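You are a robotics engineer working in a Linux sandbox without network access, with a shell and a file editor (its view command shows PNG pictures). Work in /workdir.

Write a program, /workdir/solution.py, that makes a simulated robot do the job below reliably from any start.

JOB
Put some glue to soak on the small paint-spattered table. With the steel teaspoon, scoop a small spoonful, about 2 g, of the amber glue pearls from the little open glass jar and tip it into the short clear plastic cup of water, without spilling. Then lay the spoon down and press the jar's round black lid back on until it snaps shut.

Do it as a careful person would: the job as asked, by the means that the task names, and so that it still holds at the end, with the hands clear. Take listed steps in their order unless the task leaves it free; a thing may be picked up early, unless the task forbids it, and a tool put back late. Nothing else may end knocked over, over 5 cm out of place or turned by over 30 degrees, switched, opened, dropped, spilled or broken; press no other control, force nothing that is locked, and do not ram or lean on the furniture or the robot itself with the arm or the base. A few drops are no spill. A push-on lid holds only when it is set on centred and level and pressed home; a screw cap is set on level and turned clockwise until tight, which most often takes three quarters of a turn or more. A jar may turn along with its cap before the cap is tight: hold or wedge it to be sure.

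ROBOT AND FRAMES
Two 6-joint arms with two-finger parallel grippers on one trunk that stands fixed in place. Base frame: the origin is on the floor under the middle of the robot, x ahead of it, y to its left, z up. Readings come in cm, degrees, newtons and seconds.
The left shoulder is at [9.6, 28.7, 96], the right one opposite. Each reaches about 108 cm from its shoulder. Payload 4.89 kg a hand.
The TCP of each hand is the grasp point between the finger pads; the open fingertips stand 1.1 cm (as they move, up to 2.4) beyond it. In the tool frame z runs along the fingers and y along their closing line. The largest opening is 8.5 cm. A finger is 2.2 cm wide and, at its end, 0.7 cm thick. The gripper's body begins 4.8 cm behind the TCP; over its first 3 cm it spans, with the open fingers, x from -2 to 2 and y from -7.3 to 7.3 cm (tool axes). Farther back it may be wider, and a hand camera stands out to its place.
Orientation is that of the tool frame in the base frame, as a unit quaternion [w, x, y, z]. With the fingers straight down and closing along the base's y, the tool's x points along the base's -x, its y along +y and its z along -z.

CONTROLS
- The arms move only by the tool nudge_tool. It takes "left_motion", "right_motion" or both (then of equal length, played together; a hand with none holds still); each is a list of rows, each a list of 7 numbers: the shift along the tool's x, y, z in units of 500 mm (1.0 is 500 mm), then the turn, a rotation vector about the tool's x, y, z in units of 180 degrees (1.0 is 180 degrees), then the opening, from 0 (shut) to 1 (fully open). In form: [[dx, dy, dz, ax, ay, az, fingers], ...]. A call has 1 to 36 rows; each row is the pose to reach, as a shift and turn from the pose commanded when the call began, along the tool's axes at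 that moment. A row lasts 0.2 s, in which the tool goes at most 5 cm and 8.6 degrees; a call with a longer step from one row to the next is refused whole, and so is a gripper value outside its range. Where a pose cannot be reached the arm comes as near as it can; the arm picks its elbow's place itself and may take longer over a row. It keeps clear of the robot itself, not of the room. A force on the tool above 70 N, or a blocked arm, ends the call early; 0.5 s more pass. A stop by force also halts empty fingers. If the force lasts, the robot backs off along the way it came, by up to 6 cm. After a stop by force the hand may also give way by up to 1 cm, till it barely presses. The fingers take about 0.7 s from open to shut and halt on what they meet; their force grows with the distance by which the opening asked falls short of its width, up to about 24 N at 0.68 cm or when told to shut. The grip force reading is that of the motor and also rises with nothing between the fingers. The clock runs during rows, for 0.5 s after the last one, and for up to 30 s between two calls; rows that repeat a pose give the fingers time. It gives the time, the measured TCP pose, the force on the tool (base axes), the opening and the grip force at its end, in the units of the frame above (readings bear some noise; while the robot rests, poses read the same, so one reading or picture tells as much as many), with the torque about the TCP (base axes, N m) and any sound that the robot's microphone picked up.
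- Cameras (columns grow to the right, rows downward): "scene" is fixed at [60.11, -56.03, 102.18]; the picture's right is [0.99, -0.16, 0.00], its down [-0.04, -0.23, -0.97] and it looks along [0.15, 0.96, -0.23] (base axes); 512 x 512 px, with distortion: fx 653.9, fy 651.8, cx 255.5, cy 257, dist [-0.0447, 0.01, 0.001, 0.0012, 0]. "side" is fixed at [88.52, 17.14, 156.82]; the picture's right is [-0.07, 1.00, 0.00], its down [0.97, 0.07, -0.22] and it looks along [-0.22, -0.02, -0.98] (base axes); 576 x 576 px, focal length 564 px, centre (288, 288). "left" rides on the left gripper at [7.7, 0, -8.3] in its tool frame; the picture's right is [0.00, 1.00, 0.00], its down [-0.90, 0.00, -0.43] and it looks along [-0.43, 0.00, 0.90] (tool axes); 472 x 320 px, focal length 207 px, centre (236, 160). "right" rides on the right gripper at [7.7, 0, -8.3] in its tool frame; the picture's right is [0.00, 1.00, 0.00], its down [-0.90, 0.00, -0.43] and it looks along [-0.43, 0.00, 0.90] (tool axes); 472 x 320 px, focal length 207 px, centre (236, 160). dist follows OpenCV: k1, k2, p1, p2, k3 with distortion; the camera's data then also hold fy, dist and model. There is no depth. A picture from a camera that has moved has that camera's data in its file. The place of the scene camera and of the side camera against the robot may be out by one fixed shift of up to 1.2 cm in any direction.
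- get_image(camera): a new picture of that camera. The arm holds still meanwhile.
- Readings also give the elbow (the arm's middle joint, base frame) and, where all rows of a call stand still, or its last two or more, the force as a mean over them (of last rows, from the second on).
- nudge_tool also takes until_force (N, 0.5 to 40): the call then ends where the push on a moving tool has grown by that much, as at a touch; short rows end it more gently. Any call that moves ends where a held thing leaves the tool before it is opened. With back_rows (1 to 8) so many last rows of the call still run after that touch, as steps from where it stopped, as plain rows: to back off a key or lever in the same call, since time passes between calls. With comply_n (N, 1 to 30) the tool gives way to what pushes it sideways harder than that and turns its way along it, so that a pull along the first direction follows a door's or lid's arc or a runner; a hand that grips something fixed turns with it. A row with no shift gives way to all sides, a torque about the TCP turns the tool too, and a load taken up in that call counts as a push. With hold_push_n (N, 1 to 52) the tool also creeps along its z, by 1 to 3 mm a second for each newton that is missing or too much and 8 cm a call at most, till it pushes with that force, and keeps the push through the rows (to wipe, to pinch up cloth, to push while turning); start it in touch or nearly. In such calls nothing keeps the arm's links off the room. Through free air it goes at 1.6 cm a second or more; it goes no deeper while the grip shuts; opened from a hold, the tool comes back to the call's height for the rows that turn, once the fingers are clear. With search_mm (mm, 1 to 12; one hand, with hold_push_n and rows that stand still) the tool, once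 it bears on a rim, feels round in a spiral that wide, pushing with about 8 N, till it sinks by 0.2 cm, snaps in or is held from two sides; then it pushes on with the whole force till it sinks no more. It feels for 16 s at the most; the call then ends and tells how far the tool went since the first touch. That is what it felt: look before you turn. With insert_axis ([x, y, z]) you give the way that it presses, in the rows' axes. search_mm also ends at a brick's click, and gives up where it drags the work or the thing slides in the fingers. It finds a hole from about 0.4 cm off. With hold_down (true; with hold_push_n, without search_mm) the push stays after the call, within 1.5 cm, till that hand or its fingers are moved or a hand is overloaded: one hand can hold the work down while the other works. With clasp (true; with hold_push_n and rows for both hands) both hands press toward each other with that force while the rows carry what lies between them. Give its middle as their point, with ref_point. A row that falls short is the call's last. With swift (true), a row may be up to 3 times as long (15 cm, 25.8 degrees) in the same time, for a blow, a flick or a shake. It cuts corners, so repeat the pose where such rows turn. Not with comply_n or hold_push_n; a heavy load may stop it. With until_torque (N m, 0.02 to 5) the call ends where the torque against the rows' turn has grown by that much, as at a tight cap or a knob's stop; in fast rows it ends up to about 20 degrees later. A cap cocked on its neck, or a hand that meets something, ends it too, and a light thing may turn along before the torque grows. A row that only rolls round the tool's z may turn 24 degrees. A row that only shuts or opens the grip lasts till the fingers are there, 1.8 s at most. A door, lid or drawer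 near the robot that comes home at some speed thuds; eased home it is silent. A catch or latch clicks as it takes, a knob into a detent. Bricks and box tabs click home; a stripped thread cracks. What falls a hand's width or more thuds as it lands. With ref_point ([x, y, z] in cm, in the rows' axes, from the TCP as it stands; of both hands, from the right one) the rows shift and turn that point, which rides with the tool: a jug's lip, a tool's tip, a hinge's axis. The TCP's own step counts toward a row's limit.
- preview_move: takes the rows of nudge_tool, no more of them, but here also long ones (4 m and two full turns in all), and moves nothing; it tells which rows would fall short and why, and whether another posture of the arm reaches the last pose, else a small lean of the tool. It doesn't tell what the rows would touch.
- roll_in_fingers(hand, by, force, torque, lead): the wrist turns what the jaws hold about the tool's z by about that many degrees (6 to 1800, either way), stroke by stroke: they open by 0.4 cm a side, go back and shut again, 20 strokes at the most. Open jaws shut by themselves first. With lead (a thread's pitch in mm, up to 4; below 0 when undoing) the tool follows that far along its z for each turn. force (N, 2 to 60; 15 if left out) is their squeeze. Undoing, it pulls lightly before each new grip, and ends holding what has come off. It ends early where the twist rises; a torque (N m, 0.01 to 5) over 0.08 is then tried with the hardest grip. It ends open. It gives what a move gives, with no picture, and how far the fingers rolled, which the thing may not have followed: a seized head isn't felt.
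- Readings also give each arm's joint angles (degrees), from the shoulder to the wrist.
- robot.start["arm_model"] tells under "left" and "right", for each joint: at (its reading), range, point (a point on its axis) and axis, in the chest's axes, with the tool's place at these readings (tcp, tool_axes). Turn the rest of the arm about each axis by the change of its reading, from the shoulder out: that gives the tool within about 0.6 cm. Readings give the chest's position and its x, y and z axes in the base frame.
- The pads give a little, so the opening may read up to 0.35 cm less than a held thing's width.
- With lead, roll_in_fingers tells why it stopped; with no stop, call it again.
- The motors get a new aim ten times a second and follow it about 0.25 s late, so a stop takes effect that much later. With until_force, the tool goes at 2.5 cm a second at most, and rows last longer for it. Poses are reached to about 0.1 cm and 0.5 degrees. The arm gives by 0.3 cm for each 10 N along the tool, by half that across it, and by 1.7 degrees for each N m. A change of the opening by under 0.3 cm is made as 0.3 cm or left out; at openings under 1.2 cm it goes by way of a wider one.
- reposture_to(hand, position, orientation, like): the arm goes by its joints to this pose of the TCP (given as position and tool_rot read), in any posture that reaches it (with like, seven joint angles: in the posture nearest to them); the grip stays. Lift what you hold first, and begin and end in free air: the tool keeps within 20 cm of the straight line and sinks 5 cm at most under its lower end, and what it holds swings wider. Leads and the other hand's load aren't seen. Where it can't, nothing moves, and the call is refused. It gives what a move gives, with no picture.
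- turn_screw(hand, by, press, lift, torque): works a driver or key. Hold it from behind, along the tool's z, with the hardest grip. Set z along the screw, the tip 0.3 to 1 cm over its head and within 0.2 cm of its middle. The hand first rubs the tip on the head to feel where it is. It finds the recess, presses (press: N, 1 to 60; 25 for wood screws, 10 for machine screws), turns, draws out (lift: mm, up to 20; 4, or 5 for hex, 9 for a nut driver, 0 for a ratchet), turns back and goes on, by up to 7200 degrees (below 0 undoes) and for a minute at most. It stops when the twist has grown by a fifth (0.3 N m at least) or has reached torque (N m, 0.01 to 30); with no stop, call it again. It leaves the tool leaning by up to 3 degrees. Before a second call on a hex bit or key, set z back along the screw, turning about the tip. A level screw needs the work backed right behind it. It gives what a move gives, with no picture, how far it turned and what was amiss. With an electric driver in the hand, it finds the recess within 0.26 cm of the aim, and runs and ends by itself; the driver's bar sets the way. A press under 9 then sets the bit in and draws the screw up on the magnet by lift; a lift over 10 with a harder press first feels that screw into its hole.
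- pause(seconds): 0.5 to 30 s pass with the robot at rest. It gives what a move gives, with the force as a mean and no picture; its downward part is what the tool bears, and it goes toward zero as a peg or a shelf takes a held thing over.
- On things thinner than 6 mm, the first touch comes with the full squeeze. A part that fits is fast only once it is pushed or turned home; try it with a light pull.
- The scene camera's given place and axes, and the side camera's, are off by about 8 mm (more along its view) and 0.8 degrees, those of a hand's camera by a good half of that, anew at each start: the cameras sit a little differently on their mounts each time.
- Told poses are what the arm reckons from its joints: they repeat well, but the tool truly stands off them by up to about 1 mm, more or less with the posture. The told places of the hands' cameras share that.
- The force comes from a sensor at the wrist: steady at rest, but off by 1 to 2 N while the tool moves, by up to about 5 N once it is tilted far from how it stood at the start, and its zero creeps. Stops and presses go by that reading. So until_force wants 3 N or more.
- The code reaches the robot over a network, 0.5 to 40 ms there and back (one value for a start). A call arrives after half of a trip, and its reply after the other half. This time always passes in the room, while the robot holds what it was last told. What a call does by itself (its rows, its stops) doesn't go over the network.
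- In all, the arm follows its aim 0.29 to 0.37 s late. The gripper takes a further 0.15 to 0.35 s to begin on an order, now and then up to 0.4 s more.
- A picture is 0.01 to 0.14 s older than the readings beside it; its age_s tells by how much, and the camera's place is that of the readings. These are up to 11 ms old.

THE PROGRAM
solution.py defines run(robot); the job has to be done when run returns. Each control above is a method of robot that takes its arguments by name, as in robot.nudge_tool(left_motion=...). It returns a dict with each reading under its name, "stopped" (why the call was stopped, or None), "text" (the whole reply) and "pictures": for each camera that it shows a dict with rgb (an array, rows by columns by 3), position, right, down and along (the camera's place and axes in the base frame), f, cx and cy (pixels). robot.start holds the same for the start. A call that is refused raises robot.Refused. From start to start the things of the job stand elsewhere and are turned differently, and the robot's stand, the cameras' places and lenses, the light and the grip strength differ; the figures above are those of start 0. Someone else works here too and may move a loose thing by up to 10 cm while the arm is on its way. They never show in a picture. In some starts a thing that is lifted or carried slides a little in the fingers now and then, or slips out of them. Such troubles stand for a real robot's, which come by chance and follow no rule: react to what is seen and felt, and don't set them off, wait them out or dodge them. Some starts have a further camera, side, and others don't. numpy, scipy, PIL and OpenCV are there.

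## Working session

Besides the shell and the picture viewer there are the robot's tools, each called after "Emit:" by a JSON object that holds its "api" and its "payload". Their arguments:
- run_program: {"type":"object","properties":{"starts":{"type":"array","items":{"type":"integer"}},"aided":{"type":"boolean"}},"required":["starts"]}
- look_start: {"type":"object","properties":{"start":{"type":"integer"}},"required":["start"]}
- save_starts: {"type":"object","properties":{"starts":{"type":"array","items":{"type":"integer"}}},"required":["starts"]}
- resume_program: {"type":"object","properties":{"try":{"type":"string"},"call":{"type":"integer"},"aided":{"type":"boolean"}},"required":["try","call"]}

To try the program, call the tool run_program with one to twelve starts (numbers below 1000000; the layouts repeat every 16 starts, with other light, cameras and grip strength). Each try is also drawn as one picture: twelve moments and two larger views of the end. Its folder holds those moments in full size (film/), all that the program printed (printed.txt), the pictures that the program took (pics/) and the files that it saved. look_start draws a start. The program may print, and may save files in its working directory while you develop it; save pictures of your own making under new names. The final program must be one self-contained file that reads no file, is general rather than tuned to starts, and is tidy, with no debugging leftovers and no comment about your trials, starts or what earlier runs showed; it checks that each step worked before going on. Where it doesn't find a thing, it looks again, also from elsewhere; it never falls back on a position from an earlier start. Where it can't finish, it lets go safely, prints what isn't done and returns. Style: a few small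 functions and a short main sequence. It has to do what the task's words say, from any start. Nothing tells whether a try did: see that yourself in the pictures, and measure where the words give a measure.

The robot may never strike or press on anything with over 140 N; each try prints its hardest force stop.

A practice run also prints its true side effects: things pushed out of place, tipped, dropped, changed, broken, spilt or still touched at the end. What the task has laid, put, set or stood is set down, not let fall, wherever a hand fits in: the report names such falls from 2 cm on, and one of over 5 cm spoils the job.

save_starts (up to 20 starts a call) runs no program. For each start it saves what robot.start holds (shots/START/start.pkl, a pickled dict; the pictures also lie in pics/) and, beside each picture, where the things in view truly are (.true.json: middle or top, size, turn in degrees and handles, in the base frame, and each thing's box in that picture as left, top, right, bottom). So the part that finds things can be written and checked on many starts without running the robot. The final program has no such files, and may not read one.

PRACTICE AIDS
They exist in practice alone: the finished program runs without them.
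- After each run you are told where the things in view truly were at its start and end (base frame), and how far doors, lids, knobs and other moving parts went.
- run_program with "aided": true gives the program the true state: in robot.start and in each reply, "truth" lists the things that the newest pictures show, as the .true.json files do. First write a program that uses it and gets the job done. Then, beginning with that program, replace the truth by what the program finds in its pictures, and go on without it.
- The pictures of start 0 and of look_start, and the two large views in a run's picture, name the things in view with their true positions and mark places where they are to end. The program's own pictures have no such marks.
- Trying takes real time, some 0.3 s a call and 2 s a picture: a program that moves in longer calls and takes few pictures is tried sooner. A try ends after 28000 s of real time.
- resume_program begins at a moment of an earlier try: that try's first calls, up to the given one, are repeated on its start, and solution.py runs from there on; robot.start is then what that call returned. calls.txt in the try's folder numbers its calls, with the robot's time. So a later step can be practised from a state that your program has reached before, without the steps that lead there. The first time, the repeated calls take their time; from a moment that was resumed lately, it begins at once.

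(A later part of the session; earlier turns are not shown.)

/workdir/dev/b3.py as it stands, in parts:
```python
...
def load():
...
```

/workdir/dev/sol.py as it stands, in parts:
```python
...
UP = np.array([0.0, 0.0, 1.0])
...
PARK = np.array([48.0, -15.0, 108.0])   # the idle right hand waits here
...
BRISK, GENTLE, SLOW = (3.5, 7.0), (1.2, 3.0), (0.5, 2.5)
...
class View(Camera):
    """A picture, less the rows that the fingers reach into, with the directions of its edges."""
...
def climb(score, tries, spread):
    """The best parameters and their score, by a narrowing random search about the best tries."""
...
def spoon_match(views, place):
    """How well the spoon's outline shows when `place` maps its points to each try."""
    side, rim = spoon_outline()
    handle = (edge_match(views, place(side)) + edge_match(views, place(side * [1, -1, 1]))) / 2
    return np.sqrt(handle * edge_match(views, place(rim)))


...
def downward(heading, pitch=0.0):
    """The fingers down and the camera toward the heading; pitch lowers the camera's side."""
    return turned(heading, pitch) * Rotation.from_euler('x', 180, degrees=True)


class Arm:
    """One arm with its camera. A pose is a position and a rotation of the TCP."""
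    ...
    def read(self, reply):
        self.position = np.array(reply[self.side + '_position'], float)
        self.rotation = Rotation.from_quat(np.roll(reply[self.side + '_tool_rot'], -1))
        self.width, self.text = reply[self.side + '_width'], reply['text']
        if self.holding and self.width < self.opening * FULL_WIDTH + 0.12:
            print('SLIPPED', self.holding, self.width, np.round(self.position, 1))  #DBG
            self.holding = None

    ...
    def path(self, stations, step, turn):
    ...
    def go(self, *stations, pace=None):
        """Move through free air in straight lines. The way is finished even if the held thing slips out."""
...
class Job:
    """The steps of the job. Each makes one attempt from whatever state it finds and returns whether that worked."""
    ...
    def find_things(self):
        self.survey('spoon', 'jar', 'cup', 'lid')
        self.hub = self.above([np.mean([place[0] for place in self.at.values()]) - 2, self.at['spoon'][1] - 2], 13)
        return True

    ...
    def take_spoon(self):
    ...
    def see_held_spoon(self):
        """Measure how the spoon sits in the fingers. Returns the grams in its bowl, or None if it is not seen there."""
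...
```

View /workdir/runs/034_start67/film.png

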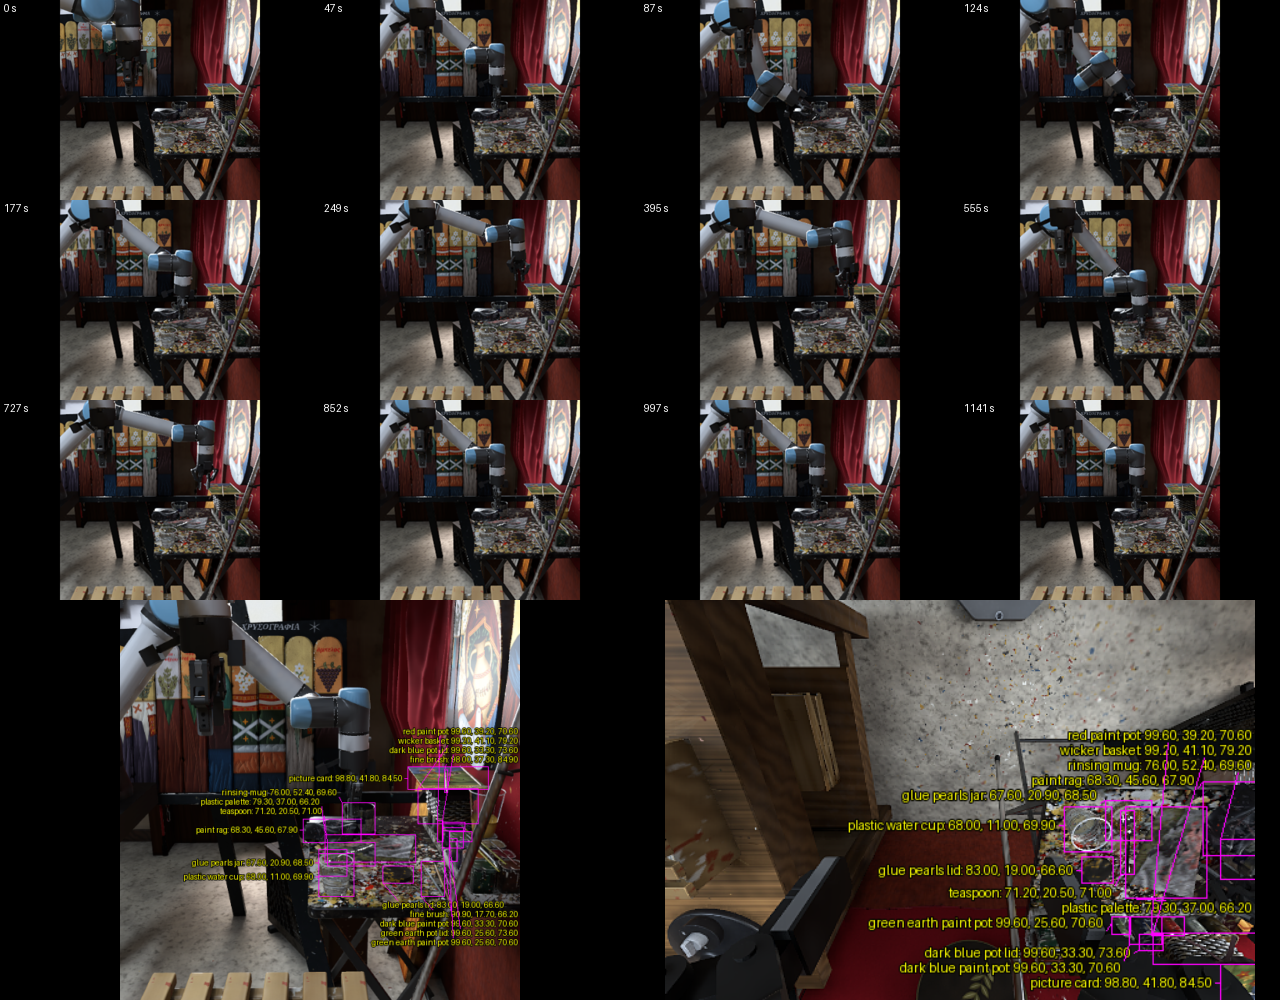

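```bash
cd /workdir; python3 - <<'EOF'
import pickle,numpy as np,cv2,json,glob
sh,fix,z,b=pickle.load(open('runs/034_start67/shots.pkl','rb'))
idx=[i for i,s in enumerate(sh) if s[0]=='held'][:11]
print([(i,s[0]) for i,s in enumerate(sh) if s[0] not in('sway',)][:80])
k=idx[-1]
sel=[idx[0],idx[1],idx[2],idx[3],idx[5],idx[9],k+1,k+8,k+9]+[i for i,s in enumerate(sh) if s[0]=='spoon'][4:7]
ims=[]
for i in sel:
    s=sh[i]; im=(255*(s[1]['rgb'][...,::-1]/255)**.75).astype(np.uint8).copy(); cv2.putText(im,'%d %s'%(i,s[0]),(4,310),0,.5,(0,255,255)); ims.append(im)
cv2.imwrite('v.png',np.vstack([np.hstack(ims[i:i+4]) for i in range(0,len(ims),4)]))
f=glob.glob('shots/*/pics/*left.true.json')[0]; t=json.load(open(f)); t=t['things'] if isinstance(t,dict) else t
print([x for x in t if 'spoon' in x['name']])
EOF
```

```text
[(0, 'survey'), (1, 'survey'), (2, 'survey'), (3, 'survey'), (4, 'survey'), (5, 'survey'), (6, 'survey'), (7, 'survey'), (8, 'survey'), (9, 'stray'), (10, 'stray'), (11, 'spoon'), (12, 'spoon'), (15, 'held'), (16, 'cup'), (17, 'jar'), (18, 'jar'), (21, 'held'), (24, 'held'), (27, 'held'), (30, 'held'), (31, 'cup'), (32, 'jar'), (33, 'jar'), (36, 'held'), (39, 'held'), (42, 'held'), (45, 'held'), (48, 'held'), (49, 'cup'), (52, 'held'), (53, 'survey'), (54, 'survey'), (55, 'survey'), (56, 'survey'), (57, 'survey'), (58, 'survey'), (59, 'survey'), (60, 'survey'), (61, 'survey'), (62, 'survey'), (63, 'survey'), (64, 'survey'), (65, 'survey'), (66, 'survey'), (67, 'survey'), (68, 'survey'), (69, 'spoon'), (70, 'spoon'), (71, 'survey'), (72, 'survey'), (73, 'survey'), (74, 'survey'), (75, 'survey'), (76, 'survey'), (77, 'survey'), (78, 'survey'), (79, 'survey'), (80, 'survey'), (81, 'survey'), (82, 'survey'), (83, 'survey'), (84, 'survey'), (85, 'survey'), (86, 'survey'),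 (87, 'spoon'), (88, 'spoon'), (89, 'survey'), (90, 'survey'), (91, 'survey'), (92, 'survey'), (93, 'survey'), (94, 'survey'), (95, 'survey'), (96, 'survey'), (97, 'survey'), (98, 'survey'), (99, 'survey'), (100, 'survey'), (101, 'survey')]
[{'name': 'teaspoon', 'centre': [82.9, 35.5, 67.1], 'size': [14.0, 2.9, 1.4], 'yaw': -161.0, 'tilt': 1, 'foot_top_z': [66.4, 67.9], 'handles': [[84.7, 36.1, 67.1]], 'box': [147, 195, 178, 237]}]
```

View /workdir/v.png

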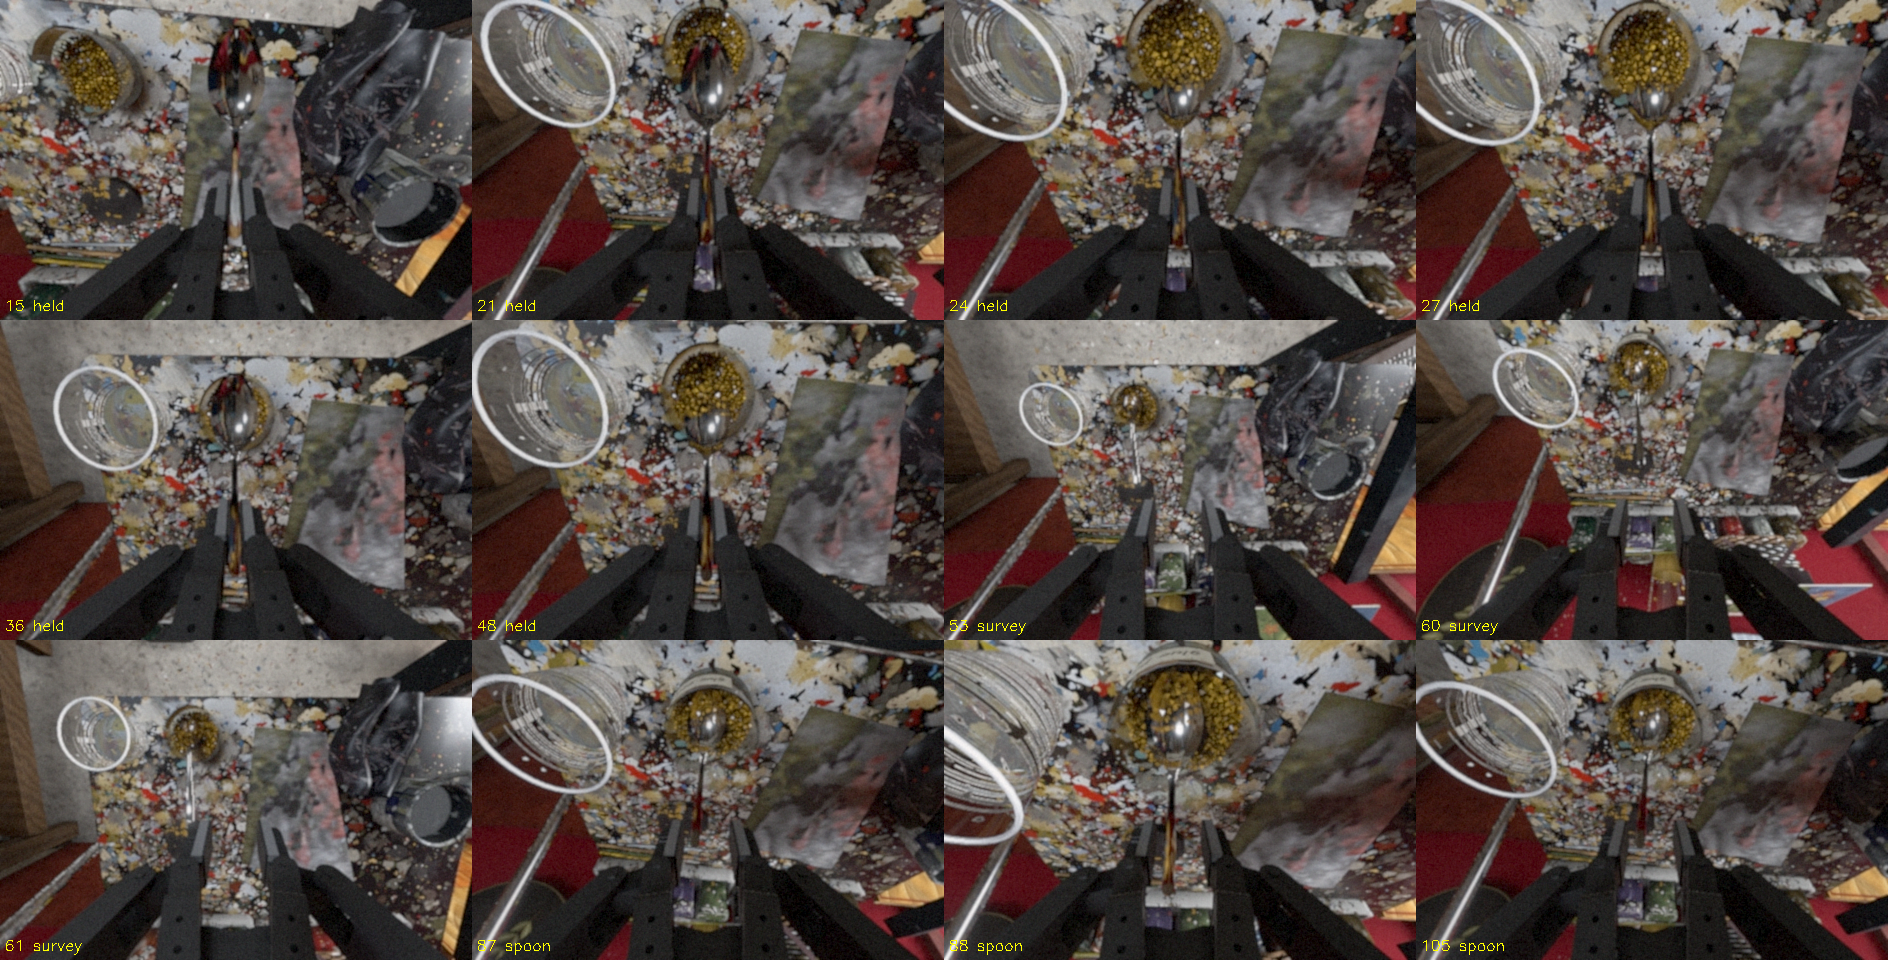

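```bash
cd /workdir; cat > dev/e12.py <<'EOF'

def run(robot):
    job = Job(robot); arm = job.arm
    Arm(robot, 'right').go((PARK, downward(180)))
    job.find_things()
    for _ in range(3):
        if job.take_spoon(): break
    last = None
    for k in range(24):
        h = 180
        arm.go((job.hub + UP * (0 if k % 2 else -3), downward(h, 15 if k % 4 < 2 else 35)), pace=GENTLE)
        r = robot.get_image(camera='left'); t = r['truth']['things'] if isinstance(r['truth'], dict) else r['truth']
        s = [x for x in t if 'spoon' in x['name']]
        if not s or not arm.holding: print('gone'); break
        s = s[0]; c = arm.rotation.inv().apply(s['centre'] - arm.position)
        now = np.r_[c[0], c[2], s['tilt'] - (15 if k % 4 < 2 else 35), arm.width]
        if last is None or np.abs((now - last) / [.15, .15, 2, .03]).max() > 1:
            print(k, 't=%.0f' % r['time'] if 'time' in r else '', np.round(now, 2)); last = now
            job.see_held_spoon()
EOF
cat dev/sol.py dev/e12.py > solution.py
```

```text
(no output)
```

Emit:
{"api": "run_program", "payload": {"starts": [67,59,51], "aided": true}}

```text
start 67: the program ran to its end; ended at 125 s after 106 calls; force stops 0; side effects: spoon tipped; spoon is still touched; picture: runs/035_start67/film.png
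truly, at the start (base frame, cm): teaspoon middle [82.9, 35.5, 67.1], turned -161.0 degrees; glue pearls jar middle [67.5, 20.9, 68.5], turned -59.0 degrees; plastic water cup middle [68.0, 11.0, 69.9], turned -90.0 degrees; paint rag middle [68.3, 45.6, 67.9], its own corners [[60.0, 44.1, 65.7], [73.7, 41.1, 66.4], [76.0, 46.0, 66.4], [63.0, 49.4, 66.1]], 36% lying open; square-headed lily slat middle [50.6, 65.9, 98.2], turned 0.0 degrees; pale lily slat middle [59.1, 65.9, 98.1], turned 0.0 degrees; coppered lily slat middle [42.5, 65.9, 97.9], turned 0.0 degrees; grape slat middle [67.9, 65.9, 98.0], turned 0.0 degrees; water lily slat middle [34.5, 65.9, 97.9], turned 0.0 degrees; rinsing mug middle [76.0, 52.4, 69.6], turned 135.0 degrees; plastic palette middle [79.3, 37.0, 66.2], turned -90.0 degrees; laurel slat middle [26.8, 65.8, 97.6], turned 0.0 degrees; glue pearls lid middle [83.0, 19.0, 66.6], turned -90.0 degrees; silvered olive slat middle [19.0, 65.8, 97.5], turned 0.0 degrees
truly, at the end (base frame, cm): teaspoon middle [73.0, 33.6, 76.2], turned -180.0 degrees; glue pearls jar middle [67.5, 20.9, 68.5], turned -59.0 degrees; plastic water cup middle [68.0, 11.0, 69.9], turned -90.0 degrees; plastic palette middle [79.4, 37.0, 66.2], turned -90.0 degrees; paint rag middle [68.3, 45.6, 67.9], its own corners [[60.0, 44.0, 65.7], [73.7, 41.1, 66.4], [76.0, 46.0, 66.4], [63.0, 49.4, 66.1]], 36% lying open; rinsing mug middle [76.0, 52.4, 69.6], turned 135.0 degrees; glue pearls lid middle [83.0, 19.0, 66.6], turned -90.0 degrees; fine brush middle [98.0, 37.3, 84.9], turned 77.0 degrees; dark blue pot lid middle [99.6, 33.3, 73.6], turned -92.0 degrees; fine brush middle [90.9, 17.7, 66.2], turned 94.0 degrees; picture card middle [98.8, 41.8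, 84.5], turned -90.0 degrees; red pot lid middle [99.6, 39.2, 73.6], turned -89.0 degrees; dark blue paint pot middle [99.6, 33.3, 70.6], turned -92.0 degrees; wicker basket middle [99.2, 41.1, 79.2], turned -88.0 degrees; green earth pot lid middle [99.6, 25.6, 73.6], turned -88.0 degrees; red paint pot middle [99.6, 39.2, 70.6], turned -89.0 degrees
fix [-0.03  0.25 -1.03] [-0.08  0.52  0.28] 65.98
  spoon [ 82.91  35.51 198.68] score 0.65
(jar 0.38) (cup 0.45) (lid 0.30) spoon look [ 83.09  35.55 198.55] score 0.71 offset 0
spoon look [ 82.91  35.49 198.98] score 0.75 offset 0
touch [ 0.06 -0.01  0.05]
grip spoon 0.82
held [-0.  -1.5 -0.7] score 1.32 fill 0.00 0.82
0  [ 2.28  1.76 -3.    0.82]
held [ 0.  -1.5 -0.6] score 1.35 fill 0.00 0.82
18  [1.99 2.11 1.   0.82]
held [ 0.1  4.2 -0.3] score 1.09 fill 0.00 0.82
23  [1.86 2.09 2.   0.74]
held [ 0.1  5.6 -0.2] score 1.13 fill 0.00 0.74

start 59: the program ran to its end; ended at 192 s after 150 calls; force stops 0; side effects: spoon tipped; spoon is still touched; picture: runs/035_start59/film.png
truly, at the start (base frame, cm): teaspoon middle [94.4, 38.7, 67.1], turned -13.0 degrees; glue pearls jar middle [90.0, 9.7, 68.5], turned 21.0 degrees; plastic water cup middle [76.1, 12.7, 69.9], turned 4.0 degrees; paint rag middle [78.3, 45.6, 67.9], its own corners [[70.0, 44.1, 65.7], [83.7, 41.1, 66.4], [86.0, 46.0, 66.4], [73.0, 49.4, 66.1]], 36% lying open; coppered lily slat middle [52.5, 65.9, 97.9], turned 0.0 degrees; square-headed lily slat middle [60.6, 65.9, 98.2], turned 0.0 degrees; water lily slat middle [44.5, 65.9, 97.9], turned 0.0 degrees; pale lily slat middle [69.1, 65.9, 98.1], turned 0.0 degrees; laurel slat middle [36.8, 65.8, 97.6], turned 0.0 degrees; grape slat middle [77.9, 65.9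, 98.0], turned 0.0 degrees; plastic palette middle [89.3, 37.0, 66.2], turned -90.0 degrees; rinsing mug middle [86.0, 52.4, 69.6], turned 135.0 degrees; silvered olive slat middle [29.0, 65.8, 97.5], turned 0.0 degrees
truly, at the end (base frame, cm): teaspoon middle [87.0, 36.7, 76.6], turned -180.0 degrees; glue pearls jar middle [90.0, 9.7, 68.5], turned 21.0 degrees; plastic water cup middle [76.1, 12.7, 69.9], turned 4.0 degrees; plastic palette middle [89.3, 37.0, 66.2], turned -90.0 degrees; paint rag middle [78.3, 45.6, 67.9], its own corners [[70.0, 44.0, 65.7], [83.7, 41.2, 66.4], [86.0, 46.0, 66.4], [73.0, 49.4, 66.1]], 36% lying open; rinsing mug middle [86.0, 52.4, 69.6], turned 135.0 degrees; fine brush middle [108.0, 37.3, 84.9], turned 77.0 degrees; glue pearls lid middle [93.0, 19.0, 66.6], turned -90.0 degrees; picture card middle [108.8, 41.8, 84.5], turned -90.0 degrees; dark blue pot lid middle [109.6, 33.3, 73.6], turned -92.0 degrees; wicker basket middle [109.2, 41.1, 79.2], turned -88.0 degrees; red paint pot middle [109.6, 39.2, 70.6], turned -89.0 degrees; dark blue paint pot middle [109.6, 33.3, 70.6], turned -92.0 degrees; white pot lid middle [109.6, 45.2, 73.6], turned -91.0 degrees; white paint pot middle [109.6, 45.2, 70.6], turned -91.0 degrees; green earth pot lid middle [109.6, 25.6, 73.6], turned -88.0 degrees
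fix [-0.39  0.63 -0.48] [-0.11 -0.03  0.  ] 66.11
  spoon [ 94.54  38.73 347.49] score 0.88
(jar 0.32) (cup 0.45) (lid 0.28) spoon look [ 94.46  38.76 346.43] score 0.96 offset 0
spoon look [ 94.42  38.78 346.44] score 1.09 offset 0
touch [0.02 0.01 0.04]
grip spoon 0.76
SLIPPED spoon 0.0 [89.7 39.3 76. ]
  STOP stopped in row 7 (left hand): the held thing left the tool; the commanded pose is now the measured one [89.66 39.28 76.01]
  spoon [ 91.44  39.43 345.74] score 0.95
spoon look [ 91.28  39.49 344.67] score 1.08 offset 0
spoon look [ 91.29  39.49 344.86] score 0.99 offset 0
touch [0.07 0.01 0.01]
grip spoon 0.76
held [-0.1  9.3 -0.2] score 1.43 fill 0.00 0.76
0  [1.84 2.23 9.   0.76]
held [-0.1  8.9 -0.1] score 1.24 fill 0.00 0.76
2  [ 1.45  2.35 12.    0.76]
held [ 0.2 12.3  0. ] score 1.03 fill 0.00 0.76
6  [ 1.29  2.41 13.    0.72]
held [ 0.4 13.9  0.3] score 1.04 fill 0.00 0.72
19  [ 0.89  2.33 14.    0.72]
held [ 0.7 16.  -0.1] score 1.31 fill 0.00 0.72

start 51: the program ran to its end; ended at 160 s after 107 calls; force stops 0; side effects: none; picture: runs/035_start51/film.png
truly, at the start (base frame, cm): teaspoon middle [82.9, 35.5, 67.1], turned -161.0 degrees; glue pearls jar middle [67.5, 20.9, 68.5], turned -59.0 degrees; plastic water cup middle [68.0, 11.0, 69.9], turned -90.0 degrees; square-headed lily slat middle [50.6, 65.9, 98.2], turned 0.0 degrees; coppered lily slat middle [42.5, 65.9, 97.9], turned 0.0 degrees; pale lily slat middle [59.1, 65.9, 98.1], turned 0.0 degrees; water lily slat middle [34.5, 65.9, 97.9], turned 0.0 degrees; grape slat middle [67.9, 65.9, 98.0], turned 0.0 degrees; laurel slat middle [26.8, 65.8, 97.6], turned 0.0 degrees; paint rag middle [68.3, 45.6, 67.9], its own corners [[60.0, 44.1, 65.7],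 [73.7, 41.1, 66.4], [76.0, 46.0, 66.4], [63.0, 49.4, 66.1]], 36% lying open; silvered olive slat middle [19.0, 65.8, 97.5], turned 0.0 degrees; rinsing mug middle [76.0, 52.4, 69.6], turned 135.0 degrees; hook chain middle [16.9, 62.2, 68.5], turned to 0.0 degrees (shut -70.0, open 70.0); glue pearls lid middle [83.0, 19.0, 66.6], turned -90.0 degrees; plastic palette middle [79.3, 37.0, 66.2], turned -90.0 degrees; olive slat middle [11.3, 65.8, 97.5], turned 0.0 degrees
truly, at the end (base frame, cm): teaspoon middle [85.0, 35.1, 67.2], turned -118.0 degrees; glue pearls jar middle [67.5, 20.9, 68.5], turned -59.0 degrees; plastic water cup middle [68.0, 11.0, 69.9], turned -90.0 degrees; plastic palette middle [79.5, 36.8, 66.2], turned -90.0 degrees; paint rag middle [68.4, 45.6, 67.9], its own corners [[60.1, 44.0, 65.7], [73.7, 41.2, 66.4], [76.0, 46.0, 66.4], [63.0, 49.4, 66.1]], 36% lying open; glue pearls lid middle [83.0, 19.0, 66.6], turned -90.0 degrees; rinsing mug middle [76.0, 52.4, 69.6], turned 135.0 degrees; fine brush middle [90.9, 17.7, 66.2], turned 94.0 degrees; dark blue pot lid middle [99.6, 33.3, 73.6], turned -92.0 degrees; fine brush middle [98.0, 37.3, 84.9], turned 77.0 degrees; dark blue paint pot middle [99.6, 33.3, 70.6], turned -92.0 degrees; red pot lid middle [99.6, 39.2, 73.6], turned -89.0 degrees; green earth pot lid middle [99.6, 25.6, 73.6], turned -88.0 degrees; red paint pot middle [99.6, 39.2, 70.6], turned -89.0 degrees; wicker basket middle [99.2, 41.1, 79.2], turned -88.0 degrees; green earth paint pot middle [99.6, 25.6, 70.6], turned -88.0 degrees
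truly, parts that move: hook chain turns from -70 (shut) to 70 (open) degrees: 0 at the start, 0 to 0 on the way, 0 at the end
fix [-0.57 -0.42  0.  ] [-0.22  0.15 -0.2 ] 66.13
  spoon [ 82.74  35.45 199.12] score 0.84
(jar 0.43) (cup 0.40) (lid 0.45) spoon look [ 82.75  35.46 199.22] score 0.83 offset 0
spoon look [ 82.82  35.46 199.35] score 0.86 offset 0
touch [ 0.05 -0.   -0.02]
grip spoon 0.81
SLIPPED spoon 0.0 [81.6 36.2 77.8]
  STOP stopped in row 11 (left hand): the held thing left the tool; the commanded pose is now the measured one [81.62 36.2  77.8 ]
  spoon [ 83.94  36.72 200.58] score 1.09
spoon look [ 84.03  36.77 201.11] score 0.92 offset 0
spoon look [ 84.14  36.41 197.38] score 0.67 offset 0
touch [-0.02  0.01  0.  ]
grip spoon 0.29
  spoon [ 84.47  35.57 218.03] score 0.96
spoon look [ 84.46  35.56 218.16] score 1.06 offset 0
spoon look [ 84.47  35.74 220.4 ] score 0.82 offset 0
touch [ 0.04  0.04 -0.05]
grip spoon 0.29
gone
```

```bash
cd /workdir; ls runs/035_start51/pics/*.png | wc -l; python3 - <<'EOF'
import cv2,glob,numpy as np,json
fs=sorted(glob.glob('runs/035_start51/pics/*left.png'))
print([f[-12:-9] for f in fs])
sel=[fs[i] for i in (-25,-24,-14,-13,-12,-3,-2,-1)]
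ims=[]
for f in sel:
    im=(255*(cv2.imread(f)/255)**.75).astype(np.uint8)[:220,126:346]; im=cv2.resize(im,None,fx=2,fy=2,interpolation=cv2.INTER_CUBIC); cv2.putText(im,f[-12:-9],(4,430),0,.5,(0,255,255)); ims.append(im)
cv2.imwrite('v.png',np.vstack([np.hstack(ims[i:i+4]) for i in range(0,len(ims),4)]))
EOF
ls runs/035_start51/pics | tail -4
```

```text
38
['000', '003', '006', '008', '010', '013', '015', '018', '020', '022', '029', '031', '046', '048', '050', '053', '055', '058', '060', '062', '065', '072', '074', '088', '091', '093', '095', '098', '100', '102', '105', '107', '114', '116', '128']
116_left.json
116_left.png
128_left.json
128_left.png
```

View /workdir/v.png

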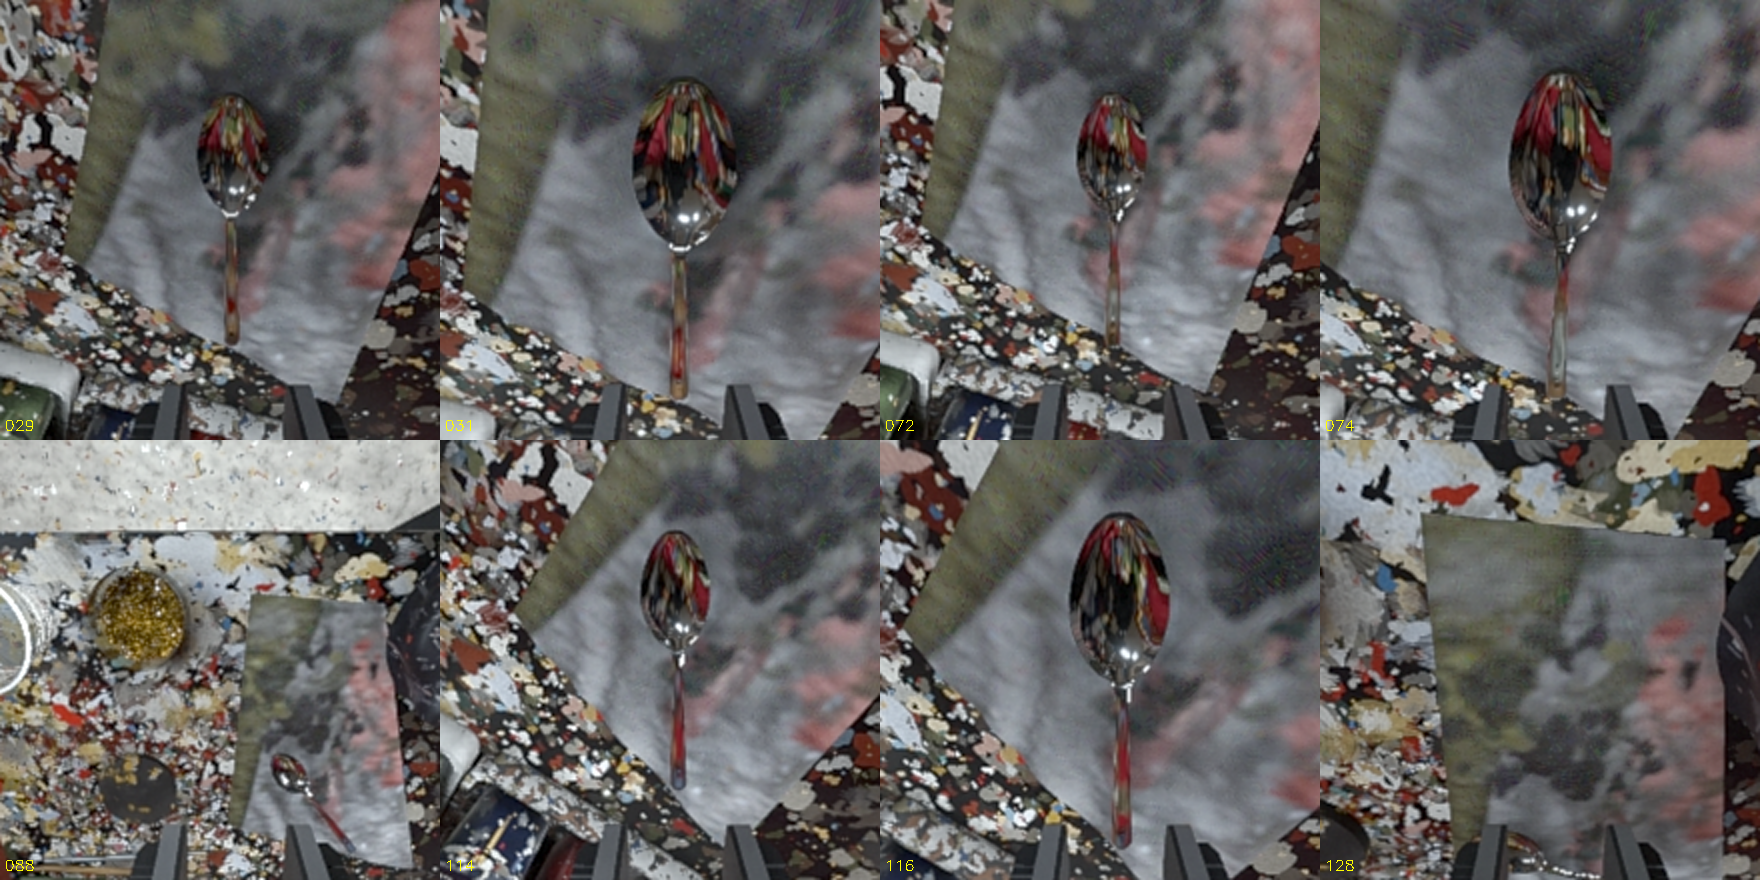

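```bash
cd /workdir; cp dev/sol.py dev/sol_034.py; cat > dev/t11.py <<'EOF'
import sys,pickle,numpy as np,time,re,glob
sys.path.insert(0,'dev')
from sol_034 import *
def placed(poses):
    def place(points):
        side = (points[:, 0] + 1j * points[:, 2]) * np.exp(-1j * np.radians(poses[:, 4:]))
        flat = (side.real + 1j * points[:, 1]) * np.exp(1j * np.radians(poses[:, 3:4]))
        return poses[:, None, :3] + np.dstack([flat.real, flat.imag, side.imag])
    return place
def leaning(views, table, jar):
    tries = np.random.default_rng(0).uniform([-4.5, -1.5, 0, 10], [-2, 1.5, 360, 40], (20000, 4))
    xy = (tries[:, 0] + 1j * tries[:, 1]) * np.exp(1j * np.radians(tries[:, 2])) + complex(*jar)
    z = table + 3.9 - (tries[:, 0] + 3.6) * np.tan(np.radians(tries[:, 3]))
    return climb(lambda p: spoon_match(views, placed(p)), np.c_[xy.real, xy.imag, z, tries[:, 2:]], [.2, .2, .2, 2, 2])
sh,fix,z,b=pickle.load(open('runs/034_start67/shots.pkl','rb'))
S=[i for i,s in enumerate(sh) if s[0]=='survey']
for a in (0,53,71,89,107):
    i0=[i for i in S if i>=a][0]
    views=[View(sh[i][1],fix) for i in range(i0,i0+9)]
    t=time.time(); p,s=leaning(views,z,[67.55,20.87]); print(i0,np.round(p,2),round(s,2),'centre',np.round(placed(p[None])(np.array([[0,0,.75]]))[0,0],2),round(time.time()-t,1))
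sc=[];lk=[]
for f in glob.glob('runs/0[23]*/log.txt'):
    t=open(f).read()
    m=re.search(r'  spoon .*score (\S+)',t)
    if m: sc.append(float(m[1])); lk+=[float(x) for x in re.findall(r'spoon look .*score (\S+)',t)[:2]]
print(np.sort(sc)[:12],np.sort(lk)[:12],len(sc))
EOF
python3 dev/t11.py
```

```text
0 [ 68.63  16.34  69.6  121.94  22.93] 0.31 centre [68.48 16.59 70.29] 4.0
53 [ 71.99  20.47  70.33 182.29  26.56] 0.47 centre [71.65 20.46 71.  ] 3.8
71 [ 70.82  20.36  69.98 189.3   33.09] 0.43 centre [70.42 20.29 70.6 ] 4.0
89 [ 71.36  20.42  70.42 186.16  28.9 ] 0.47 centre [71.   20.39 71.08] 3.5
107 [ 70.95  20.31  69.92 188.07  31.78] 0.42 centre [70.56 20.25 70.56] 3.8
[0.67 0.81 0.81 0.82 0.82 0.83 0.85 0.85 0.85 0.86 0.86 0.86] [0.64 0.66 0.67 0.67 0.69 0.71 0.72 0.72 0.73 0.74 0.74 0.75] 49
```

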